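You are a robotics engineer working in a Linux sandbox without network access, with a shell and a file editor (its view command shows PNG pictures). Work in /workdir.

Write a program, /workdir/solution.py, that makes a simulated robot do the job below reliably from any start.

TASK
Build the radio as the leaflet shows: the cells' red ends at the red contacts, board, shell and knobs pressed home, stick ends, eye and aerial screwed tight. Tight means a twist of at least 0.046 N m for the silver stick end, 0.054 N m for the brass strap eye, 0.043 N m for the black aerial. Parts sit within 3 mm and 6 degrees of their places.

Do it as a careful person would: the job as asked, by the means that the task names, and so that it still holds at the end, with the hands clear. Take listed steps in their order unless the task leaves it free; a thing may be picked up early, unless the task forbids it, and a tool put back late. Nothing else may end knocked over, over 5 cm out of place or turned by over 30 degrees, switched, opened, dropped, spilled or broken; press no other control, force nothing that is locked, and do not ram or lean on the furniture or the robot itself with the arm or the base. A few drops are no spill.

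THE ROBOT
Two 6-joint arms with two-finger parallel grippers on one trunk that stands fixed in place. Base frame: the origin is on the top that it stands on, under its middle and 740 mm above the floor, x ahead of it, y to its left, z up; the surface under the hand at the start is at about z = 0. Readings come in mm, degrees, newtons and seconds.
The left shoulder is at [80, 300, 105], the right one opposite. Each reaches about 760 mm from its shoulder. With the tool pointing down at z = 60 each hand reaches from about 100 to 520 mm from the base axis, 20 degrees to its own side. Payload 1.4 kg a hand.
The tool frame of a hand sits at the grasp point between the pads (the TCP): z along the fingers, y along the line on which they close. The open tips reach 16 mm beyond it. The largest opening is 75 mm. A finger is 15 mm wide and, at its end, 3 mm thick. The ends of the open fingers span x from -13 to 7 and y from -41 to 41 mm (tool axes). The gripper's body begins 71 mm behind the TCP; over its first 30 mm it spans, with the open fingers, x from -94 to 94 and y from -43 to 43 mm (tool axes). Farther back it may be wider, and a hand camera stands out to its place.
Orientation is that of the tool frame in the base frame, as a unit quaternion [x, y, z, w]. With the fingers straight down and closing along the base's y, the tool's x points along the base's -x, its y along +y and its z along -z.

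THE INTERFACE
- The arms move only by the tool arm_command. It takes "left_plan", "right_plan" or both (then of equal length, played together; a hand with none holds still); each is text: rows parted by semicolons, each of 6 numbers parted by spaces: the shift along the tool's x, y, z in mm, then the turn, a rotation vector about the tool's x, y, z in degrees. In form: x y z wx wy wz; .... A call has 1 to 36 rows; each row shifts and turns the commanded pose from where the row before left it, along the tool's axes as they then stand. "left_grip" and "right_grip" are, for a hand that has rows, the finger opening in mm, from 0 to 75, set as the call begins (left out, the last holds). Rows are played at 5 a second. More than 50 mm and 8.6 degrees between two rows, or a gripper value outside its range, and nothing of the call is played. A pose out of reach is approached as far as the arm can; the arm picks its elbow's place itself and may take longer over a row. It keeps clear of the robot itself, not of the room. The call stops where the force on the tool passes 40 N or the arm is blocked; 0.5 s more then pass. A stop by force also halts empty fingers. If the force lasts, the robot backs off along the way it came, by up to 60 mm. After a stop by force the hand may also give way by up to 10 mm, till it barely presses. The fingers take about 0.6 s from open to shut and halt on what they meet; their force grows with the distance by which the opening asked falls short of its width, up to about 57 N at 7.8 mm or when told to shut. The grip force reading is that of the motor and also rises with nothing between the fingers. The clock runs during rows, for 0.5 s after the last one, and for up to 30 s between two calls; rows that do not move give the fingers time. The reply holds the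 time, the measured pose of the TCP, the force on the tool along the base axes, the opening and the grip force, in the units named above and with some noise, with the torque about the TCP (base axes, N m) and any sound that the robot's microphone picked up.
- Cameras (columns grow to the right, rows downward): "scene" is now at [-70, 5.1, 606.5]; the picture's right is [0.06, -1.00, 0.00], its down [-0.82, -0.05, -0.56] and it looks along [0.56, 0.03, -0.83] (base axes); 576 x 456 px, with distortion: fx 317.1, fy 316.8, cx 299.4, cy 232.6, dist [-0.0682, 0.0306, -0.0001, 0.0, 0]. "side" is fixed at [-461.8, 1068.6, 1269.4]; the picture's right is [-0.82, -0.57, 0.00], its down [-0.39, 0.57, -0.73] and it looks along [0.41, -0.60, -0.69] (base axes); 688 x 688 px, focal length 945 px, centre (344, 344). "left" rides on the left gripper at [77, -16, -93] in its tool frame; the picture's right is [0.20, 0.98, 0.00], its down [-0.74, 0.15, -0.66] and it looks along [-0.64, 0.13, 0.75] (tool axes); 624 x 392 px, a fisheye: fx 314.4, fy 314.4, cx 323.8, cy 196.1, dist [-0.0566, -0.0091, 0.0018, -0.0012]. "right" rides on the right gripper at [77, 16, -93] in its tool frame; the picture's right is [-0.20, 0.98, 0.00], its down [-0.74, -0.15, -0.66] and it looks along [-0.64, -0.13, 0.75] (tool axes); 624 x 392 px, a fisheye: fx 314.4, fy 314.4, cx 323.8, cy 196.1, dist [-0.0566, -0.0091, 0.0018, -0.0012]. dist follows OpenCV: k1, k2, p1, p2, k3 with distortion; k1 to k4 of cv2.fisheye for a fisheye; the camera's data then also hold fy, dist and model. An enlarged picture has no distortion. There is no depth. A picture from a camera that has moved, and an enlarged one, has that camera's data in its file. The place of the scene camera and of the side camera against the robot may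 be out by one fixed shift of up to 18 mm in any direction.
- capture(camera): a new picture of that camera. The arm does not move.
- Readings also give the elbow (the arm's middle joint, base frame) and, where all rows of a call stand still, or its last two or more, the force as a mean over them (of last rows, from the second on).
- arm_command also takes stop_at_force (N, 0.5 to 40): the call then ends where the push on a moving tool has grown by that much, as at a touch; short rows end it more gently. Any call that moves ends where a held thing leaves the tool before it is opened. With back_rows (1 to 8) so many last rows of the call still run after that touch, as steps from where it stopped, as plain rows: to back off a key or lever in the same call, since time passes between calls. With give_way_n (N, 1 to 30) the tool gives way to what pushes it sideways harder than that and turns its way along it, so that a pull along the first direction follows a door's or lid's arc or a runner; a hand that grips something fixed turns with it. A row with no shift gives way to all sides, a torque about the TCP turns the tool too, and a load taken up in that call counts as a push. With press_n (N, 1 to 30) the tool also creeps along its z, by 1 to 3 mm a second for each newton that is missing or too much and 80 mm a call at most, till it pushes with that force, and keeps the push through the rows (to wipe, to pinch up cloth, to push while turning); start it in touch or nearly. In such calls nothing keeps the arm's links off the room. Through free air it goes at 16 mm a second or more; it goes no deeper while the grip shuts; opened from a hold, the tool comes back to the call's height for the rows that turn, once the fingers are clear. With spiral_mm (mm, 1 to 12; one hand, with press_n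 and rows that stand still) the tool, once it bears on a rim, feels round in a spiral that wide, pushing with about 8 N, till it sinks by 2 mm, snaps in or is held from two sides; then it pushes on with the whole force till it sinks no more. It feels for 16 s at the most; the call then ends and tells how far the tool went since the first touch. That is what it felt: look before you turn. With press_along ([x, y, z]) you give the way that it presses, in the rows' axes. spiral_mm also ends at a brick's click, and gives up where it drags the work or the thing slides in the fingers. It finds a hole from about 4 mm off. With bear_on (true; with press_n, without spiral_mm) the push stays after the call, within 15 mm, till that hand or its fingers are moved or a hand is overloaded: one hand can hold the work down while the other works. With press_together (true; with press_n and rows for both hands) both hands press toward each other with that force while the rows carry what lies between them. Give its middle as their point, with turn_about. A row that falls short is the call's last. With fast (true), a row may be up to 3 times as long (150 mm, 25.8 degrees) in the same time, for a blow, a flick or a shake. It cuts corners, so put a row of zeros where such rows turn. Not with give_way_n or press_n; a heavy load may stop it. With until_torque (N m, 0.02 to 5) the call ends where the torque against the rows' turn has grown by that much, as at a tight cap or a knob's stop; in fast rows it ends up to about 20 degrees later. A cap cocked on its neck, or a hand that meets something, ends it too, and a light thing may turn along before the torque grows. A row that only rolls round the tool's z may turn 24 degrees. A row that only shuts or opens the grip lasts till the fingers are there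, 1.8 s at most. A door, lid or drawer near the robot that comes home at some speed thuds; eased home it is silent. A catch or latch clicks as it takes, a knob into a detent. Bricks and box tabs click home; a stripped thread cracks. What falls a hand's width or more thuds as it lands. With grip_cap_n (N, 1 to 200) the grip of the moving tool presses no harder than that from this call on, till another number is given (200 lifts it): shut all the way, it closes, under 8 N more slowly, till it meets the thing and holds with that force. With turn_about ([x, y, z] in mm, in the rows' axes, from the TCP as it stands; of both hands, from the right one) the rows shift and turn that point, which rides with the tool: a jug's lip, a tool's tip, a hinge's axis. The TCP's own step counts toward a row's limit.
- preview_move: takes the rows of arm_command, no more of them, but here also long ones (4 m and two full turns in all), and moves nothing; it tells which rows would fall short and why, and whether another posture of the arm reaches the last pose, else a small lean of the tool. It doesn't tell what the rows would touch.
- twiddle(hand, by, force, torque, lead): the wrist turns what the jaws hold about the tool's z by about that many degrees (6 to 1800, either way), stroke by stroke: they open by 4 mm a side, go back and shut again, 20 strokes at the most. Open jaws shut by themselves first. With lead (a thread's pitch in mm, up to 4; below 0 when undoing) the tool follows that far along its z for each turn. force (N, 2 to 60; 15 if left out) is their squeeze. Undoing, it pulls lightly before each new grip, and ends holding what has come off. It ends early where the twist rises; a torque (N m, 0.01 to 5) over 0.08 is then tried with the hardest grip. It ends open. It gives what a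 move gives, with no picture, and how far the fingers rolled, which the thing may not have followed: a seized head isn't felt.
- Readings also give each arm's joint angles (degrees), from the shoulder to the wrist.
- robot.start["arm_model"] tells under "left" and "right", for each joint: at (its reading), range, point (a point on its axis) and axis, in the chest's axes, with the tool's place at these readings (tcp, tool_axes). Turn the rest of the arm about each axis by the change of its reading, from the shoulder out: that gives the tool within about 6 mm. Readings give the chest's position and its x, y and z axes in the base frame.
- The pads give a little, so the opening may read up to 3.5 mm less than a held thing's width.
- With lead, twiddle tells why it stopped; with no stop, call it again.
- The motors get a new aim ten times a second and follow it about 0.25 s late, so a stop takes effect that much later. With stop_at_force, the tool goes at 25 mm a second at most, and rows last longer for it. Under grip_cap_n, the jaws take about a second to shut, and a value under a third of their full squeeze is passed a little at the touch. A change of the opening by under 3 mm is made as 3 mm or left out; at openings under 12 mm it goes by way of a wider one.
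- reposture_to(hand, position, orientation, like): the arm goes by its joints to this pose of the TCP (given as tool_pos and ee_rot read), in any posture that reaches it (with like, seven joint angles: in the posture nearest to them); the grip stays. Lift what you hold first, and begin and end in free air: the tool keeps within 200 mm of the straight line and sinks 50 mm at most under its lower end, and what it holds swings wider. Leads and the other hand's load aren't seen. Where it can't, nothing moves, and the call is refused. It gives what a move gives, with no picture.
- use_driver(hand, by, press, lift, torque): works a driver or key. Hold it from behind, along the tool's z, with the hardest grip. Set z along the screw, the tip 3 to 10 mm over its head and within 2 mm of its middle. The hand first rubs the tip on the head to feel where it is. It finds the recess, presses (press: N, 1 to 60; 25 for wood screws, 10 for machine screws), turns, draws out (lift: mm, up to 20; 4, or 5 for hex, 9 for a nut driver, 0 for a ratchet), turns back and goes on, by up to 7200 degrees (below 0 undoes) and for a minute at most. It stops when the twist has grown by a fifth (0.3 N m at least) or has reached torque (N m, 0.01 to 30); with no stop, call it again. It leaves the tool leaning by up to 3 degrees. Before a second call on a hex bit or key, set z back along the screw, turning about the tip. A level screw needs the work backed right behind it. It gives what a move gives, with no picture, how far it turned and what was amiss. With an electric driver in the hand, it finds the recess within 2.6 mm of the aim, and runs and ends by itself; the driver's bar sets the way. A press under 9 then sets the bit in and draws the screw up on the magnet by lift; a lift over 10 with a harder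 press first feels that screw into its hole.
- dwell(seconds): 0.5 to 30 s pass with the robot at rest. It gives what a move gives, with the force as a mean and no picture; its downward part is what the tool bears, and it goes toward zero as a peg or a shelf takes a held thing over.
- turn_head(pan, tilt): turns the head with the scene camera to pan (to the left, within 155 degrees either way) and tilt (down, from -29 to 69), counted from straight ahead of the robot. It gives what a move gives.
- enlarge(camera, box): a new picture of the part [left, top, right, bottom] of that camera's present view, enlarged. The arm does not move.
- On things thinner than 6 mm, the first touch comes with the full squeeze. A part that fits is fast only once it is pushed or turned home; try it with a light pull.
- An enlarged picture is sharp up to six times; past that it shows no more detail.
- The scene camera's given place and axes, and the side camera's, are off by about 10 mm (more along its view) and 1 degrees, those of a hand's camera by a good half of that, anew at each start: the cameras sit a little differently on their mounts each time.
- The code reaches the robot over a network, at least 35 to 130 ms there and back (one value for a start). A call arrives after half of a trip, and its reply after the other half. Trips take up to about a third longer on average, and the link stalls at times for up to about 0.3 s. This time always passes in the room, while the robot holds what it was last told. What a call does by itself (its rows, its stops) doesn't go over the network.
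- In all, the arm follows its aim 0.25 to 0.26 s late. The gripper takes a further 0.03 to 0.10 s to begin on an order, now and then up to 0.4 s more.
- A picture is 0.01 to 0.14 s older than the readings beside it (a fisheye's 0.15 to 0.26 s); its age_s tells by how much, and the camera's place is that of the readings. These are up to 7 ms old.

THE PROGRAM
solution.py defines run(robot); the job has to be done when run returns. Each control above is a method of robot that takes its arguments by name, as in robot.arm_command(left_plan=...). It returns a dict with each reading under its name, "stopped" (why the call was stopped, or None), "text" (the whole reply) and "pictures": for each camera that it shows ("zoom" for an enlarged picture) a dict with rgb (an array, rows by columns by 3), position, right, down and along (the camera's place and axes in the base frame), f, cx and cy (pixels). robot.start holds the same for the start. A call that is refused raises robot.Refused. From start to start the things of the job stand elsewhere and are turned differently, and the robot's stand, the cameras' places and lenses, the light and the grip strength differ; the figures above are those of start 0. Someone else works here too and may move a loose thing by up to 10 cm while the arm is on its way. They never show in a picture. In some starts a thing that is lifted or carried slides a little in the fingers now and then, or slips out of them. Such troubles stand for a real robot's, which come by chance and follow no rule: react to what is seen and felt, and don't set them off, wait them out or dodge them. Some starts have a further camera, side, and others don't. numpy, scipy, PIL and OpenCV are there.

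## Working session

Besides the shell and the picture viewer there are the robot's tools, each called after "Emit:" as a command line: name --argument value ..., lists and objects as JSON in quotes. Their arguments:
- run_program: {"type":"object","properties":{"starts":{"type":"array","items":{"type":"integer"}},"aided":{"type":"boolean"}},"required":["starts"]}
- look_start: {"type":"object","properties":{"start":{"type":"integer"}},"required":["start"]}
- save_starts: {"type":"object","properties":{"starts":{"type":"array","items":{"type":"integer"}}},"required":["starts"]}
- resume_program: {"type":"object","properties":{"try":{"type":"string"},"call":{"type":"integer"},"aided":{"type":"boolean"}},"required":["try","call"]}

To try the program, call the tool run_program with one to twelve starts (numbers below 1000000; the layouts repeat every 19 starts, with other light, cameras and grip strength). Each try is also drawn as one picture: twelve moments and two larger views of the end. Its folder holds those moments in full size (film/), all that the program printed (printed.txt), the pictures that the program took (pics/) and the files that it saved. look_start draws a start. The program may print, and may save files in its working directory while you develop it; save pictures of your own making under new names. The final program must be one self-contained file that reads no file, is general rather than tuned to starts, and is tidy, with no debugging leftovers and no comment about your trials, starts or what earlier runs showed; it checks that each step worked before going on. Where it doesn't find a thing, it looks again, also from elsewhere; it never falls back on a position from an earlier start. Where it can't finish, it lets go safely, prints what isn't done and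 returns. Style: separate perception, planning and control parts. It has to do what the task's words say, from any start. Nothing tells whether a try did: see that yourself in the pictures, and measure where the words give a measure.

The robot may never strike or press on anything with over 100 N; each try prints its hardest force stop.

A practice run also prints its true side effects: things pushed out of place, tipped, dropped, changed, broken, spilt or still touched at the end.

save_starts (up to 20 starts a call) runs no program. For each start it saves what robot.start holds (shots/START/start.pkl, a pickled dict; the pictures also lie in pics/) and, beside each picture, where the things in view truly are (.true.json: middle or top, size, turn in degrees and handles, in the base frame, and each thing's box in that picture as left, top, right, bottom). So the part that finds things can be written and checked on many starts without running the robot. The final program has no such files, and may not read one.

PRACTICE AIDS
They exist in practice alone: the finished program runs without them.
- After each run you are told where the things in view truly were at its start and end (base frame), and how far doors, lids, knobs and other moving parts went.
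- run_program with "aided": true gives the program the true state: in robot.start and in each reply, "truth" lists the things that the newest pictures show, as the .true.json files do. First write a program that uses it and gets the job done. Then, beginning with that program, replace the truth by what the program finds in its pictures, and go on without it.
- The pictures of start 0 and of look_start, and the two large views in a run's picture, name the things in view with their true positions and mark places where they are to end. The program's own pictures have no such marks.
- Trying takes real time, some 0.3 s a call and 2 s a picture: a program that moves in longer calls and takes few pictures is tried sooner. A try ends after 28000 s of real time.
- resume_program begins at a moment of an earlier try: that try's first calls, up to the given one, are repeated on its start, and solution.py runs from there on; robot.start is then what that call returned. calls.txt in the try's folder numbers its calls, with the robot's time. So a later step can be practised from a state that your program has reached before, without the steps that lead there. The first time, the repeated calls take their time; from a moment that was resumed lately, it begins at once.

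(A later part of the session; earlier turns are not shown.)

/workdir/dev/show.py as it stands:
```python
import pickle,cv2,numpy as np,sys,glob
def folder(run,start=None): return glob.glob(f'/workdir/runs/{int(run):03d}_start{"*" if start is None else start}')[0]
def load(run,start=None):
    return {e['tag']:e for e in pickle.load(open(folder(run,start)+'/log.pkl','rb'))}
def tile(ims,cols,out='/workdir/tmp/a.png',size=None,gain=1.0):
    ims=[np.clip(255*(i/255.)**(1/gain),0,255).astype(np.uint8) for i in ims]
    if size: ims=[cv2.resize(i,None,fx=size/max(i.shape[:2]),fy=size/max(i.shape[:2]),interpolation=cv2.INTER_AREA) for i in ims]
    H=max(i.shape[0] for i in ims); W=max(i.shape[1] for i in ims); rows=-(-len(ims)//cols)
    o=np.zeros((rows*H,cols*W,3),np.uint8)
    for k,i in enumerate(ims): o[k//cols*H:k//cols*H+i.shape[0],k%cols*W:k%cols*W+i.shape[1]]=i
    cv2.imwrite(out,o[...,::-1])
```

```bash
cd /workdir && cat dev/lib.py | head -80 && cat tmp/z8.py
```

```text
import glob,sys,os
sys.path.insert(0,'/workdir/dev')
for _f in sorted(glob.glob('/workdir/src/*.py')): exec(compile(open(_f).read(),_f,'exec'))
from show import load,tile
np.set_printoptions(precision=2,suppress=True,linewidth=170)
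def overlay(pic,items,gain=1.4,up=1,hiders=()):
    im=np.clip(255*(pic.rgb/255.)**(1/gain),0,255).astype(np.uint8)
    if up!=1: im=cv2.resize(im,None,fx=up,fy=up,interpolation=cv2.INTER_CUBIC)
    for k,(sh,T) in enumerate(items):
        o=Outline(pic,sh,T,hiders,limit=9000)
        for p in o.pixels: cv2.circle(im,tuple(np.round(((p+.5)*up-.5)*16).astype(int)),10,[(255,0,255),(0,255,255),(255,255,0),(255,0,0)][k%4],-1,cv2.LINE_AA,4)
    return im
def rectify(pic,T,z,half=(100,90),res=8,centre=(0,0)):
    u=np.arange(-half[0]*res,half[0]*res)/res+centre[0]; v=-np.arange(-half[1]*res,half[1]*res)/res+centre[1]
    U,V=np.meshgrid(u,v); px=pic.project(apply(T,np.stack([U,V,U*0+z],-1)))
    return pic.sample(pic.rgb,px)
def grid(im,half,res,centre=(0,0),step=10,gain=1.5):
    im=np.clip(255*(im/255.)**(1/gain),0,255).astype(np.uint8); o=im.copy()
    for a in range(-200,201,step):
        x=int((a-centre[0]+half[0])*res); y=int((half[1]-a+centre[1])*res)
        cv2.line(o,(x,0),(x,9999),(255,255,0),1); cv2.line(o,(0,y),(9999,y),(255,255,0),1)
    o=cv2.addWeighted(im,.75,o,.25,0)
    for a in range(-200,201,step):
        x=int((a-centre[0]+half[0])*res); y=int((half[1]-a+centre[1])*res)
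        cv2.putText(o,str(a),(x+1,12),0,.4,(255,255,255)); cv2.putText(o,str(a),(1,y-2),0,.4,(255,255,255))
    return o
def bundle(pics,poses,model,p,free,hiders=None,group=None,reaches=(2,1.5,1,.7,.5),sig=1.0,prior=None,verbose=True,args=None,priors=None,exp=None):
    """joint fit of shape parameters and one pose per picture"""
    p=dict(p); p0=dict(p); poses=list(poses); n=len(free); exp=exp or list(poses); args=args or [()]*len(pics); group=group or list(range(len(pics)))
    for reach in reaches:
        M={a:(model(p,*a),[model({**p,k:p[k]+1e-3},*a) for k in free]) for a in set(args)}
        outs=[]; S=[]
        for i,pic in enumerate(pics):
            sh,pert=M[args[i]]; T=poses[group[i]]; o=Outline(pic,sh,T,hiders[i] if hiders else (),limit=3000).search(reach); eye=apply(inverse(T),pic.eye); outs.append(o)
            base=sh.edges_from(eye)[0]; D=[]
            for q in pert:
                e=q.edges_from(eye)[0]; D.append((e-base)[o.chosen]/1e-3 if e.shape==base.shape else 0*o.points)
            S.append(np.array(D))
        dp=np.zeros(n); P0=[o.points.copy() for o in outs]
        for spread in reach*np.array([.5,.35,.25,.2,.15,.15]):
            N=n+6*len(poses); H=np.zeros((N,N)); g=np.zeros(N)
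            H[:n,:n]=np.eye(n)/sig**2; g[:n]=-(np.array([p[k]-p0[k] for k in free])+dp)/sig**2
            for i,o in enumerate(outs):
                Si=S[i]; o.points=P0[i]+np.tensordot(dp,Si,1); i=group[i]; m,J=o.misses(poses[i]); v=o.votes(m,spread); v/=v.sum(1,keepdims=True)+.25; v*=(o.spacing/5/o.blur(max(spread/2,.12))**2)[:,None]
                JJ=np.c_[np.einsum('knj,nj->nk',Si,J[:,:3]),J]; ix=np.r_[np.arange(n),n+6*i+np.arange(6)]
                H[np.ix_(ix,ix)]+=(JJ.T*v.sum(1))@JJ; g[ix]+=JJ.T@(v*m).sum(1)
                Pr=(priors[i] if priors else belief(exp[i],*(prior or (8,4))))/group.count(i); H[np.ix_(ix[n:],ix[n:])]+=Pr; g[ix[n:]]-=Pr@step_between(exp[i],poses[i])
            d=np.linalg.solve(H,g); dp+=d[:n]; poses=[stepped(T,d[n+6*i:n+6*i+6]) for i,T in enumerate(poses)]
        for k,v in zip(free,dp): p[k]+=v
    sd=np.sqrt(np.diag(np.linalg.inv(H)))[:n]
    if verbose:
        print('  '.join(f'{k}={p[k]:.2f}({s:.2f})' for k,s in zip(free,sd)))
        print('support',np.array([o.votes(o.misses(T)[0],.25).max(1).mean() for o,T in zip(outs,[poses[g] for g in group])]))
    return p,poses
def kind_named(name): return [k for k in LEAFLET_ORDER if k.name in name][0]
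def crop(pic,items,size=300,gain=1.4,pad=.58,centre=None,r=None,hiders=()):
    if centre is None:
        px=pic.project(apply(items[0][1],items[0][0].corners())); c=(px.min(0)+px.max(0))/2; r=np.ptp(px,axis=0).max()*pad
    else: c=pic.project(centre); r=r*pic.scale(centre)
    k=size/2/r; im=np.clip(255*(pic.rgb/255.)**(1/gain),0,255).astype(np.uint8)
    out=cv2.warpAffine(im,np.array([[k,0,size/2-k*c[0]],[0,k,size/2-k*c[1]]]),(size,size),flags=cv2.INTER_CUBIC)
    for j,(sh,T) in enumerate(items):
        o=Outline(pic,sh,T,hiders,limit=9000)
        for p in (o.pixels-c)*k+size/2: cv2.circle(out,tuple(np.round(p*16).astype(int)),7,[(255,0,255),(0,255,255),(255,255,0)][j%3],-1,cv2.LINE_AA,4)
    return out
def label(im,text):
    for i,t in enumerate(text.split('\n')): cv2.putText(im,t,(2,12+13*i),0,.42,(0,0,0),3); cv2.putText(im,t,(2,12+13*i),0,.42,(255,255,0))
    return im

import pickle
def kept(path):
    d=pickle.load(open(path,'rb')); rgb=cv2.imdecode(d['jpg'],1); pic=Picture(dict(rgb=rgb,f=d['f'],cx=d['centre'][0],cy=d['centre'][1]),d['T']); pic.tool=d['tool']; pic.read=d['read']; d['pic']=pic
    return d
def bench_of(d):
    b=Bench([Arm('left'),Arm('right')],d['radio'])
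    for p,(n,T,s) in zip(b.parts,d['parts']): p.T,p.seat=T,s
    return b
def kept_hand(f):
    d=kept(f); side=0 if norm(d['tool'][:3,3]-Arm('left').forward(d['read'])[:3,3])<40 else 1
    d['pic'].hiders=[(finger_shape(round(2*d['widths'][side])/2),d['tool'],-.4)]; d['bench']=bench_of(d); return d
exec(open('/workdir/dev/lib.py').read())
import json
def plain(run,k=4):
    bench,d=state_bench(sorted(glob.glob(f'runs/{run}/state/*.pkl'))[0]); o=inverse(d['to_true'])[:3,3]
    j=json.load(open(f'runs/{run}/pics/000_scene.json')); im=cv2.imread(f'runs/{run}/pics/000_scene.png')[...,::-1]
    K=np.array([[j['f'],0,j['cx']-.5],[0,j.get('fy',j['f']),j['cy']-.5],[0,0,1]]); f=j['f']*k
    c=apply(inverse(d['cam']),o+25*Z); N=np.array([[f,0,250-f*c[0]/c[2]],[0,f,250-f*c[1]/c[2]],[0,0,1]])
    m=cv2.initUndistortRectifyMap(K,np.array(j['dist']),None,N,(500,500),cv2.CV_32FC1); rgb=cv2.remap(np.ascontiguousarray(im),*m,cv2.INTER_CUBIC)
    return Picture(dict(rgb=rgb,f=f,cx=N[0,2]+.5,cy=N[1,2]+.5),d['cam']),o
if __name__=='__main__':
  ims=[]
  sh=Shape().arc(0*Z,50).arc(25*Z,50); 
  for run in ('025_start101','025_start102','025_start98','025_start95','025_start113'):
    p,o=plain(run); ims.append(overlay(p,[(sh,pose(o))],gain=1.2))
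  d=kept('runs/025_start101/keep/0171_look.pkl'); ims.append(cv2.resize(overlay(d['pic'],[(sh,pose((-16.56+3.5,1.06-1.5,0)))],gain=1.1),(500,500)))
  cv2.imwrite('tmp/a.png',np.vstack([np.hstack(ims[:3]),np.hstack(ims[3:])])[...,::-1])
```

```bash
cd /workdir && cat src/n_skills.py src/o_job.py
```

```text
# ======================================================================
# Control: skills
# ======================================================================

GRIP_FORCE = 45.0
SCREW_GRIP = 60.0
TIGHT = 2.5       # a thread is tightened to so many times the twist that is asked
POISE = 2.7       # a load is aimed from this height over the mouth of its guides
SHUNNED = 8.0     # the price put on a pose of the tool that has failed
SEEN = 0.33       # the least score at which a part counts as seen
GLIMPSED = 0.18   # under this score, what is between the fingers is not the part as it was expected


@dataclass
class Load:
    """A part in a hand."""
    part: Part
    hand: Hand
    T: np.ndarray  # its pose in the tool's frame
    width: float   # the opening that the fingers read on it
    planned: Grasp
    score: float = 0.0  # of its last sighting

    @property
    def grasp(self):
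        """The grasp as it has turned out."""
        T = nearest_twin(self.part.kind.spins, self.T, inverse(self.planned.T))
        return replace(self.planned, T=inverse(T))

    @property
    def has_shifted(self):
        change = step_between(self.planned.T, self.grasp.T)
        return norm(change[:3]) > 3 or norm(change[3:]) > 5


class Builder:
    def __init__(self, robot):
        self.rig = Rig(robot)
        self.bench = None
        self.load = None
        self.prices = []

    @contextlib.contextmanager
    def shunning(self, arm, tool):
        """Puts a price on a pose of the tool if what is tried with it fails."""
        try:
            yield
        except Setback:
            self.prices.append((arm, tool, SHUNNED))
            raise

    # ---- getting about

    def park(self, hand):
        """Folds the arm back, out of the way of the other and of the scene camera."""
        if hand.parked:
            return
        swing = 0 if hand.arm.side == 'right' else -20
        ready, folded = np.array([swing, -5, 95, 62, 90, 0.0]), np.array([swing, -35, 95, 45, 90, 100.0])
        stretches = [between(hand.joints, ready)]
        if self.bench:
            stretches = self.route(hand, hand.arm.forward(ready), hand.width)
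        hand.follow(stretches[:-1] + [np.vstack([stretches[-1], between(ready, folded)])])
        hand.parked = True

    def park_both(self):
        for hand in self.rig.hands.values():
            self.park(hand)

    def call_out(self, arm):
        """The hand of this arm, with the other one parked."""
        for other in self.rig.hands:
            if other is not arm:
                self.park(self.rig.hands[other])
        return self.rig.hands[arm]

    def route(self, hand, goal, opening):
        load = None
        if self.load:
            shape = self.load.part.kind.shape
            load = apply(self.load.T, np.vstack([shape.edges[::len(shape.edges) // 80 + 1, :3], shape.corners()[::4]]))
        stretches = plan_route(hand.arm, hand.T, goal, self.bench.heights(), opening, load)
        if stretches is None:
            raise Setback('there is no clear way')
        return stretches

    def travel(self, hand, goal, opening=None):
        hand.follow(self.route(hand, goal, hand.width if opening is None else opening), opening)

    # ---- getting to know the bench and the arms

    def overviews(self, radio):
        """Pictures of all the table around the radio, from the scene camera."""
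        return [self.rig.scene_picture((x, radio[1, 3] + y, MAT_TOP), 150) for x in (150, 310, 470) for y in range(-440, 441, 220)]

    def find_back_shell(self):
        rig = self.rig
        for head in (None, (15, 55), (-15, 55), (0, 45)):
            if head:
                rig.turn_head(*head)
            eye, along = rig.scene_camera[:3, 3], rig.scene_camera[:3, 2]
            guess = pose(eye + along * (MAT_TOP - eye[2]) / along[2], rot_z(-90))
            fit = find_radio(rig.scene_picture(guess[:3, 3], 380), guess, 240, range(-24, 25, 6), 1.5)
            fit = find_radio(rig.scene_picture(fit.T[:3, 3], 150), fit.T, 15, (-2, 0, 2), 1.5)
            if fit.support > 0.5:
                return fit.T
        raise Setback('the back shell is not in sight')

    def find_bench(self):
        """Finds the back shell, the mat, the leaflet and the mast, and sets the scene camera's pose right by them."""
        rig, seen = self.rig, self.find_back_shell()
        radio = rig.calibration.rough_radio = pose(np.r_[seen[:2, 3], MAT_TOP], rot_z(heading(seen[:, 0])))
        rig.scene_camera = radio @ inverse(seen) @ rig.scene_camera
        pictures = self.overviews(radio)
        fit = fit_shape(pictures, Shape(3.0).add(MAT).add(BACK), radio, belief(radio, 5, 1),
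                        [picture.hiders for picture in pictures], (8, 4, 2))
        rig.scene_camera = radio @ inverse(fit.T) @ rig.scene_camera
        self.bench = Bench(list(rig.hands), radio)
        guess = radio @ LEAFLET_PLACE @ pose(20 * Y)
        fit = find_leaflet(rig.scene_picture(apply(guess, (0, 80, 125)), 420), guess)
        if fit.support > 0.3:
            self.bench.leaflet = LEAFLET_STAND, fit.T
        fit = find_mast(rig.scene_picture(45 * Z, 110))
        if fit.support > 0.4:
            self.bench.mast = fit.T

    def calibrate(self, arm, views=7):
        """Learns the errors of an arm by looking at the back shell from several postures."""
        hand, calibration, heights = self.call_out(arm), self.rig.calibration, self.bench.heights()
        postures = viewing_postures(arm, calibration.mount(arm), calibration.radio[:3, 3], (210, 430), heights)
        slopes = calibration.slopes(arm, postures)
        hand.follow([between(hand.joints, np.array([10, -5, 95, 62, 90, 0.0]))])
        self.sight_fingers(hand)
        good = 0
        for _ in range(min(3 * views, len(postures))):
            worth = calibration.doubt(slopes) - np.abs(postures - hand.joints).max(axis=1) / 150
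            k = worth.argmax()
            stretches = plan_route(arm, hand.T, arm.forward(postures[k]), heights, 75)
            postures, slopes = np.delete(postures, k, 0), np.delete(slopes, k, 0)
            if stretches is None:
                continue
            hand.follow(stretches)
            picture = hand.picture(calibration.radio[:3, 3], 135 if good else 170)
            fit = find_radio(picture, calibration.radio, 45 if good < 3 else 15, (-5, -2.5, 0, 2.5, 5), 3 if good < 3 else 1)
            if fit.support > 0.55:
                calibration.add_view(arm, picture.read, picture.T, fit)
                good += 1
            if good == views:
                change = calibration.radio @ inverse(self.bench.radio)
                self.rig.scene_camera = change @ self.rig.scene_camera
                return self.bench.move_frame(change)
        raise Setback(f'the {arm.side} hand cannot make out the back shell')

    def sight_fingers(self, hand):
        calibration, pictures, openings = self.rig.calibration, [], []
        for opening in (24, 75):
            hand.grip(opening)
            hand.play([np.zeros(6)])
            picture = hand.picture(apply(hand.T, (-5, 0, -10)), 30 + opening / 2)
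            picture.T = calibration.stated_mounts[hand.arm]
            pictures.append(picture)
            openings.append(round(2 * hand.width) / 2)
        for fit in find_fingers(pictures, openings):
            if fit.support > 0.5:
                calibration.add_view(hand.arm, None, pictures[0].T, fit)

    # ---- finding the parts

    def survey(self):
        """Makes sure of the loose parts with the scene camera, and looks for those whose places are unknown."""
        self.park_both()
        self.bench.confirm(self.rig.scene_picture)
        if self.bench.lost():
            self.bench.search(self.rig.scene_picture, self.overviews(self.bench.radio))
            self.hunt()

    def peer_at(self, point):
        """Brings the nearer hand to where its camera sees a point. Returns that hand."""
        for arm in sorted(self.rig.hands, key=lambda arm: norm(arm.base - point)):
            postures = viewing_postures(arm, self.rig.calibration.mount(arm), point, (190, 380), self.bench.heights())
            if len(postures):
                hand = self.call_out(arm)
                self.travel(hand, arm.forward(postures[norm(postures - hand.joints).argmin()]), 75)
                return hand
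        raise Setback('no hand can look there')

    def hunt(self):
        """Looks all over the table with the hands' cameras until no part is missing."""
        bench = self.bench
        spots = [(x, bench.radio[1, 3] + y, MAT_TOP) for y in (0, 200, 400, -200, -400) for x in (160, 400)]
        for spot in [*bench.last_seen, *np.array(spots)]:
            if not bench.lost():
                return
            with contextlib.suppress(Setback):
                hand = self.peer_at(spot)
                bench.search(hand.picture, [hand.picture(spot, 170)])
        bench.misses.clear()

    def choose(self, kind, seat):
        """The loose part of this kind that is easiest to get to the seat."""
        if not self.bench.loose(kind):
            self.survey()
        parts = self.bench.loose(kind)
        if not parts:
            raise Setback(f'no {kind.name} is in sight')
        if len(parts) == 1:
            return parts[0]
        legs = [plan_leg(part, self.bench.seat_pose(kind, seat), self.bench, self.prices) for part in parts]
        return parts[np.argmin([leg.cost if leg else np.inf for leg in legs])]

    # ---- taking a part

    def look_at(self, hand, part, reach=12.0):
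        kind, centre = part.kind, apply(part.T, part.kind.middle)
        picture = hand.picture(centre, kind.radius + reach + 8)
        hiders = self.bench.hiders(picture, centre, kind.radius, part)
        sighting = fit_resting(picture, kind, part.T, self.bench.ground(kind), hiders)
        if sighting.score < 0.65 or not part.sure:
            sighting.score += 0.04 * part.sure
            sighting = best_of([sighting, self.bench.sight(picture, part, centre, reach)])
        if sighting.score < SEEN:
            self.rig.call('dwell', seconds=1)
            sighting = self.bench.sight(hand.picture(centre, kind.radius + 45), part, centre, 35)
            if sighting.score < FOUND or not self.bench.has_room(kind, sighting.T, part):
                self.bench.miss(part)
                raise Setback(f'the {kind.name} is not where it was')
        part.T, part.sure = sighting.T, True

    def line_up(self, part, seat, aside=False):
        """Brings a hand over the part, looking and planning until both agree. Returns the leg to make."""
        staying = []
        for looks in range(8):
            leg = plan_leg(part, self.bench.seat_pose(part.kind, seat), self.bench, self.prices + staying, aside)
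            if leg is None:
                self.make_way(part, aside)
                continue
            hand, hover = self.call_out(leg.arm), drawn_back(leg.take, HOVER)
            miss = step_between(hand.T, hover)
            if staying and norm(miss[:3]) < 7 and norm(miss[3:]) < 9:
                return leg
            with self.shunning(leg.arm, leg.take):
                self.travel(hand, hover, min(75, leg.grasp.width + 24))
            planned = part.T
            self.look_at(hand, part)
            take = nearest_twin(part.kind.spins, part.T, planned) @ inverse(planned) @ leg.take
            change = step_between(leg.take, take)
            if looks > 1 and norm(change[:3]) < 2 and norm(change[3:]) < 3:
                return replace(leg, take=take)
            staying = [(leg.arm, leg.take, -3.0 - 2 * looks)]
        raise Setback(f'the hand does not come to rest over the {part.kind.name}')

    def make_way(self, part, is_obstacle):
        """Has a closer look at a part that no hand can get at, or else moves a neighbour away from it."""
        centre = apply(part.T, part.kind.middle)
        if not part.sure:
            return self.look_at(self.peer_at(centre), part)
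        obstacle = None if is_obstacle else obstacle_to(part, self.bench, self.prices)
        if obstacle is None:
            part.sure = False
            raise Setback(f'no hand can get the {part.kind.name} to its seat')
        self.bench.reserved.append(centre)
        leg = self.line_up(obstacle, 0, aside=True)
        self.take(obstacle, leg)
        self.set_down(0, leg.put)

    def close_on(self, part, hand, grasp, goal):
        """Shuts the fingers on a part that lies between them, and makes sure that it is the part."""
        hand.creep_to(goal)
        hand.grip(0, grip_cap_n=GRIP_FORCE)
        if grasp.width - 4.5 < hand.width < grasp.width + 0.5:
            centred = stepped(goal, step_between(goal, hand.T) * (1, 0, 1, 0, 1, 0))
            self.load = Load(part, hand, inverse(centred) @ part.T, hand.width, grasp)
            self.look_at_load(tolerances=(5, 5, 0.4))
        if not self.load or self.load.score < GLIMPSED:
            self.load, part.sure = None, False
            hand.grip(grasp.width + 2 * grasp.gap)
            raise Setback(f'the fingers did not close on the {part.kind.name}')
        part.T = None

    def take(self, part, leg):
        hand, grasp, goal = self.rig.hands[leg.arm], leg.grasp, leg.take
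        with self.shunning(leg.arm, goal):
            hand.go_straight(drawn_back(goal, 30), grasp.width + 2 * grasp.gap)
            if grasp.gap < TAKE_GAP:
                hand.ease_to(drawn_back(goal, 15))
                hand.creep_to(drawn_back(goal, 15))
            if hand.ease_to(drawn_back(goal, 1)):
                raise Setback(f'something is in the way of the {part.kind.name}')
            self.close_on(part, hand, grasp, goal)
            for _ in range(2 * leg.last):
                if abs(step_between(grasp.T, self.load.grasp.T)[0]) > max(2.2, 0.12 * grasp.width):
                    self.let_go(grasp.gap)
                    self.close_on(part, hand, grasp, nearest_twin(part.kind.spins, part.T, hand.T @ inverse(grasp.T)) @ grasp.T)
            hand.go_straight(shifted(hand.T, LIFT * Z))

    def feel_load(self):
        """Forgets the load if the fingers have shut past it."""
        load = self.load
        if load and load.hand.width < load.width - 3:
            self.load, self.bench.last_seen = None, [np.r_[load.hand.T[:2, 3], MAT_TOP]]
            raise Setback(f'the {load.part.kind.name} has slipped out')

    def look_at_load(self, radius=0.0, tolerances=(0.4, 0.4, 2)):
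        """Measures how the part lies in the fingers. Returns the picture."""
        self.feel_load()
        load, kind = self.load, self.load.part.kind
        picture = load.hand.picture(apply(load.hand.T @ load.T, kind.middle), max(kind.radius + 8, radius))
        sighting = fit_held(picture, kind, picture.tool @ load.T, tolerances)
        load.score = sighting.score
        if sighting.score > SEEN:
            load.T = inverse(picture.tool) @ sighting.T
        return picture

    def let_go(self, gap=RELEASE_GAP):
        load, self.load = self.load, None
< truncated lines 318-365 >
...       shape.add(part.kind.shape, inverse(bench.radio) @ part.T)
        anchor = pose(apply(inverse(bench.radio), point))
        T = bench.radio @ anchor
        fit = fit_shape([picture], Shape(1.2).add(shape, inverse(anchor)), T, belief(T, (1.5, 1.5, 0.7), 0.25, 0.8),
                        [hiders], (3, 1.5, 0.8))
        return fit.T @ inverse(anchor) if fit.support > 0.4 and fit.length > 60 else bench.radio

    def sight_load(self, seat):
        """Looks at the load and the radio. Returns the load's pose and the nearest one that it would have on its seat."""
        load, kind = self.load, self.load.part.kind
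        radio = self.sight_radio(self.look_at_load(55), self.bench.seat_pose(kind, seat)[:3, 3])
        actual = load.hand.T @ load.T
        return actual, nearest_twin(kind.spins, radio @ kind.seats[seat], actual)

    def carry_over(self, seat, put=None):
        """Carries the load to over its seat; put is the tool's pose there, if the load is still held as planned."""
        load = self.load
        arm, kind, home = load.hand.arm, load.part.kind, self.bench.seat_pose(load.part.kind, seat)
        if put is None or load.has_shifted:
            load.planned = load.grasp
            staying = [(arm, shifted(load.hand.T, (home - load.hand.T @ load.T)[2, 3] * Z), -3.0)]
            access = Access([arm], kind, [home], self.bench.heights(), 'seat', self.prices + staying, [load.grasp])
            if access.costs.min() == np.inf:
                raise Setback(f'the {kind.name} has shifted too far in the fingers')
            put = access.tools[0, 0, 0]
        with self.shunning(arm, put):
            self.travel(load.hand, shifted(put, (kind.entry + kind.skirt + LIFT) * Z))

    def aim(self, seat, offset):
        """Brings the load, by sight, to just over the mouth of its guides, or this far off it. Returns that mouth."""
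        load = self.load
        hand, kind = load.hand, load.part.kind
        for looks in range(16):
            actual, home = self.sight_load(seat)
            mouth = shifted(home, offset + kind.entry * Z)
            askew = turn_vector(mouth[:3, :3] @ actual[:3, :3].T)
            spin = askew[2] * (abs(askew[2]) > 0.3 + 15 / kind.radius + looks ** 2 / 150)
            shares = hand.fine_moves(actual[:3, 3], (mouth - actual)[:3, 3], spin)[0] - (0, POISE, 0, 0)
            shares[1] *= abs(shares[1]) > 1.2
            if load.has_shifted:
                self.carry_over(seat)
            elif norm(shares[:3]) > 4.5 or norm(askew[:2]) > 1.5 + 0.1 * looks or abs(spin) > 3:
                height = max(POISE + 1.5, (actual - mouth)[2, 3] - LIFT)
                if hand.ease_to(shifted(mouth, height * Z) @ inverse(load.T)):
                    hand.go_straight(shifted(hand.T, 8 * Z))
            elif spin or np.abs(shares[:3]).max() > 0.4 + looks ** 2 / 100:
                hand.creep(actual[:3, 3], shares)
            else:
                return mouth
        raise Setback(f'the {kind.name} does not come to rest over its seat')

    def enter(self, mouth, forces):
        """Lowers the load until it is in, or has withstood each of these pushes.

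        At first the shoulder alone moves, which keeps the load on its line.
        """
        hand, kind = self.load.hand, self.load.part.kind
        point = (hand.T @ self.load.T)[:3, 3]
        shares, units = hand.fine_moves(point, mouth[:3, 3] - point)
        first = hand.joints + np.arange(1.2, shares[1] + 4.5, 1.2)[:, None] * units[1]
        inside = shifted(mouth, (kind.stop - kind.entry) * Z) @ inverse(self.load.T)
        goal = shifted(inside, -(0.5 if kind.spare else 3) * Z)
        path = np.vstack([first, hand.arm.backward(straight(hand.arm.forward(first[-1]), goal, 1.5)[1:])])
        for force in forces:
            if hand.T[2, 3] > inside[2, 3] + 1 + 0.1 * kind.entry and not self.rig.snapped:
                hand.feel_along(path[~(hand.arm.forward(path)[:, 2, 3] > hand.T[2, 3] - 0.5)], force)

    def insert(self, seat, put):
        """Carries the load to its seat and gets it into its guides, trying afresh wherever it is caught."""
        load = self.load
        hand, kind = load.hand, load.part.kind
        self.carry_over(seat, put)
        self.rig.heard, catches = '', []
        for _ in range(8):
            ray = (hand.T @ load.T - hand.T @ self.rig.calibration.mount(hand.arm))[:3, 3]
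            offset = next_aim(kind, catches, ray)
            self.enter(self.aim(seat, offset), kind.pushes)
            actual, home = self.sight_load(seat)
            miss = apply(actual, kind.middle) - apply(home, kind.middle)
            raised = np.cross(Z, turn_vector(actual[:3, :3] @ home[:3, :3].T))
            height = miss[2] + 0.4 * max(norm(raised) - 1.5, 0)
            if self.rig.snapped or has_entered(kind, height, catches) and norm(miss[:2]) < 5:
                return
            catches.append((offset, miss - kind.entry * Z, raised))
            lift = max(kind.entry + POISE - miss[2], 2.5) + kind.radius * np.radians(norm(raised))
            if lift < 5:
                hand.creep(actual[:3, 3], np.array([0, -lift, 0, 0]))
            else:
                hand.go_straight(shifted(hand.T, (lift + 2) * Z))
        self.prices.append((hand.arm, home @ inverse(load.T), SHUNNED))
        raise Setback(f'the {kind.name} does not go into its guides')

    # ---- making it fast

    def press_home(self, hand):
        """Pushes ever harder until a snap is heard. True if it was."""
        for force in (10, 16, 23, 30, 30):
            if not self.rig.snapped:
                hand.press(force, 1.2)
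        hand.ease_off()
        return self.rig.snapped

    def push_down(self, part):
        """Presses a part home with the shut fingertips."""
        top = apply(part.T, part.kind.crown)
        arm, tool = plan_push({arm: hand.joints for arm, hand in self.rig.hands.items()}, top, self.bench.heights())
        hand = self.call_out(arm)
        self.travel(hand, shifted(tool, (part.kind.stop + LIFT) * Z), 0)
        hand.ease_to(shifted(tool, (part.kind.stop + 8) * Z))
        self.rig.heard = ''
        hand.feel_to(shifted(tool, -2 * Z), 6)
        part.fast = self.press_home(hand)
        for radius in (3.5, 5.5):
            if part.kind is FRONT and not part.fast:
                hand.rub(8, radius)
                part.fast = self.press_home(hand)
        self.back_off(hand)
        if not part.fast:
            self.check(part, hand, tolerance=1.2)

    def start_thread(self):
        """Gives the load its first turn on the thread, under a light push."""
        hand, part = self.load.hand, self.load.part
        axis = (hand.T @ self.load.T)[:3, 3]
        postures, here = circling(hand.arm, hand.T, axis, self.bench.heights(), self.load.planned.width)
        if len(postures) - here < 50 and here > 4:
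            hand.twist(postures[here::-1], 2 * TIGHT * part.kind.torque)
            here = 0
        part.turned, _ = hand.twist(postures[here:], TIGHT * part.kind.torque, **hand.pushing(4))
        hand.ease_off()

    def stroke_for(self, arm, part, axis):
        """The postures through which an arm can turn a part that is on its thread at this axis."""
        T = pose(np.r_[axis[:2], part.T[2, 3]])
        return screwing_stroke(arm, part.kind, T, self.bench.heights(part))

    def tighten(self, hand, part, stroke):
        """Screws a part on, stroke by stroke, until its twist has twice in a row risen over what is asked."""
        kind, width, stops = part.kind, part.kind.holds[0].width, 0
        if len(stroke) < 10:
            raise Setback(f'there is no room to turn the {kind.name}')
        while stops < (2 if part.turned > 0.85 * THREAD_TURN else 4):
            here = np.abs(stroke[:, 5] - hand.joints[5]).argmin()
            hand.play(hand.rows([stroke[here::-1]], 42), width + 2 * TAKE_GAP)
            hand.grip(0, grip_cap_n=SCREW_GRIP)
            found = width - 4.5 < hand.width < width + 1.5
            turned, tight = hand.twist(stroke, TIGHT * kind.torque) if found else (0, False)
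            hand.grip(width + 2 * TAKE_GAP)
            part.turned += max(turned, 5)
            stops = stops + 1 if tight and turned < 25 else int(tight)
            if not found or part.turned > 2.5 * THREAD_TURN:
                part.loosen()
                raise Setback(f'the {kind.name} is not on its thread')
        part.fast = True
        self.back_off(hand)

    def fasten(self, seat):
        """Lets go of the inserted load, and makes it fast as far as the hand that brought it can."""
        hand, part, kind = self.load.hand, self.load.part, self.load.part.kind
        if kind.fastening == 'screw':
            self.start_thread()
        elif kind.fastening == 'press' and not kind.spare:
            self.press_home(hand)
        self.let_go()
        axis = part.T[:3, 3]
        part.T, part.seat = self.bench.seat_pose(kind, seat), seat
        if kind.fastening == 'screw':
            return self.tighten(hand, part, self.stroke_for(hand.arm, part, axis))
        part.fast = self.rig.snapped and kind.fastening == 'press'
        self.back_off(hand)
        if kind.fastening == 'set':
            self.check(part, hand)

    def finish(self, part):
        """Makes a part fast that already stands on its seat."""
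        if part.kind.fastening == 'press':
            return self.push_down(part)
        if part.kind.fastening == 'set':
            return self.check(part)
        arm = max(self.rig.hands, key=lambda arm: len(self.stroke_for(arm, part, part.T[:3, 3])))
        hand, stroke = self.call_out(arm), self.stroke_for(arm, part, part.T[:3, 3])
        if len(stroke):
            start = arm.forward(stroke[len(stroke) // 2])
            self.travel(hand, drawn_back(start, LIFT), part.kind.holds[0].width + 2 * TAKE_GAP)
            hand.ease_to(start)
        self.tighten(hand, part, stroke)

    # ---- checking and mending

    def sight_seated(self, view, part):
        """The step by which a part is off its seat in a picture that view takes, and the support for it."""
        kind, centre = part.kind, apply(part.T, part.kind.middle)
        picture = view(centre, max(kind.radius + 8, 50))
        hiders = self.bench.hiders(picture, centre, kind.radius, without=part)
        T = self.sight_radio(picture, part.T[:3, 3], part) @ inverse(self.bench.radio) @ part.T
        fit = fit_shape([picture], kind.shape, T, belief(T, (0.3, 0.3, 4), 1.5, 1), [hiders], (5, 2.5, 1))
        return np.r_[(fit.T - T)[:3, 3], angle_between(fit.T[:3, 2], T[:3, 2])], fit.support

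    def check(self, part, hand=None, tolerance=2.6):
        """Looks whether a part sits on its seat, from up to three sides; if not, it counts as loose again."""
        def views():
            if hand:
                yield hand.picture
            self.park_both()
            yield self.rig.scene_picture
            yield self.peer_at(part.T[:3, 3]).picture

        for view in views():
            off, support = self.sight_seated(view, part)
            if support > 0.5 and abs(off[2]) < tolerance and off[3] < 4:
                part.fast = True
                return
        part.loosen()
        raise Setback(f'the {part.kind.name} is not on its seat')

    def recover(self, seat):
        """Gets the hands empty and clear after a setback, and looks the table over."""
        if self.load:
            hand = self.load.hand
            hand.grip(0, grip_cap_n=GRIP_FORCE)
            self.feel_load()
            if hand.T[2, 3] < 90:
                with contextlib.suppress(Setback):
                    hand.rise(LIFT)
            self.look_at_load()
            self.set_down(seat)
        for hand in self.rig.hands.values():
            if not hand.parked and hand.T[2, 3] < 90:
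                if hand.reading('gripper_force') > 10:
                    hand.grip(hand.width + 2 * RELEASE_GAP)
                with contextlib.suppress(Setback):
                    self.back_off(hand)
        self.survey()

    def stand_clear(self):
        """Lowers a load until it rests, lets go of it, and folds the arms back."""
        if self.load:
            hand = self.load.hand
            hand.feel_to(shifted(hand.T, (MAT_TOP - hand.T[2, 3]) * Z), 6)
            self.let_go()
            self.back_off(hand)
        self.park_both()


# ======================================================================
# The job
# ======================================================================

PATIENCE = 10  # so many setbacks are borne in one step


def open_steps(bench):
    """The (kind, seat) pairs that are not done yet, in the leaflet's order."""
    done = {(part.kind, part.seat) for part in bench.parts if part.fast} if bench else set()
    return [(kind, seat) for kind in LEAFLET_ORDER for seat in range(len(kind.seats)) if (kind, seat) not in done]


def get_ready(builder):
    for attempts_left in (2, 1, 0):
        try:
            builder.park_both()
            builder.find_bench()
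            for arm in builder.rig.hands:
                builder.calibrate(arm)
            return builder.survey()
        except Exception:
            if not attempts_left:
                raise


def build_in(builder, kind, seat):
    """Brings a part to this seat, by way of the table where it has to be taken anew, or else makes it fast there."""
    seated = [part for part in builder.bench.parts if part.seat is not None]
    for part in seated:
        if (part.kind, part.seat) == (kind, seat):
            return builder.finish(part)
    part = builder.choose(kind, seat)
    if kind is FRONT and norm((part.T - builder.bench.radio)[:2, 3]) > 100:
        for inner in seated:
            if inner.kind.fastening == 'set':
                builder.check(inner)
    for _ in range(6):
        leg = builder.line_up(part, seat)
        builder.take(part, leg)
        if leg.last:
            builder.insert(seat, leg.put)
            return builder.fasten(seat)
        builder.set_down(seat, leg.put)
    raise Setback(f'the {kind.name} does not come to lie so that it can be built in')


def build(builder):
    setbacks, troubled = collections.Counter(), False
    while steps := open_steps(builder.bench):
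        try:
            if troubled:
                builder.recover(steps[0][1])
            troubled = False
            build_in(builder, *steps[0])
        except Exception:
            setbacks[steps[0]] += 1
            if setbacks[steps[0]] > PATIENCE:
                raise
            troubled = True


def run(robot):
    builder = Builder(robot)
    try:
        get_ready(builder)
        build(builder)
    except Exception as trouble:
        print(f'Giving up: {trouble}.')
    for _ in range(3):
            builder.stand_clear()
    left = [kind.name for kind, _ in open_steps(builder.bench)]
    print(f'Not built in: {", ".join(left)}.' if left else 'The radio is built.')
```

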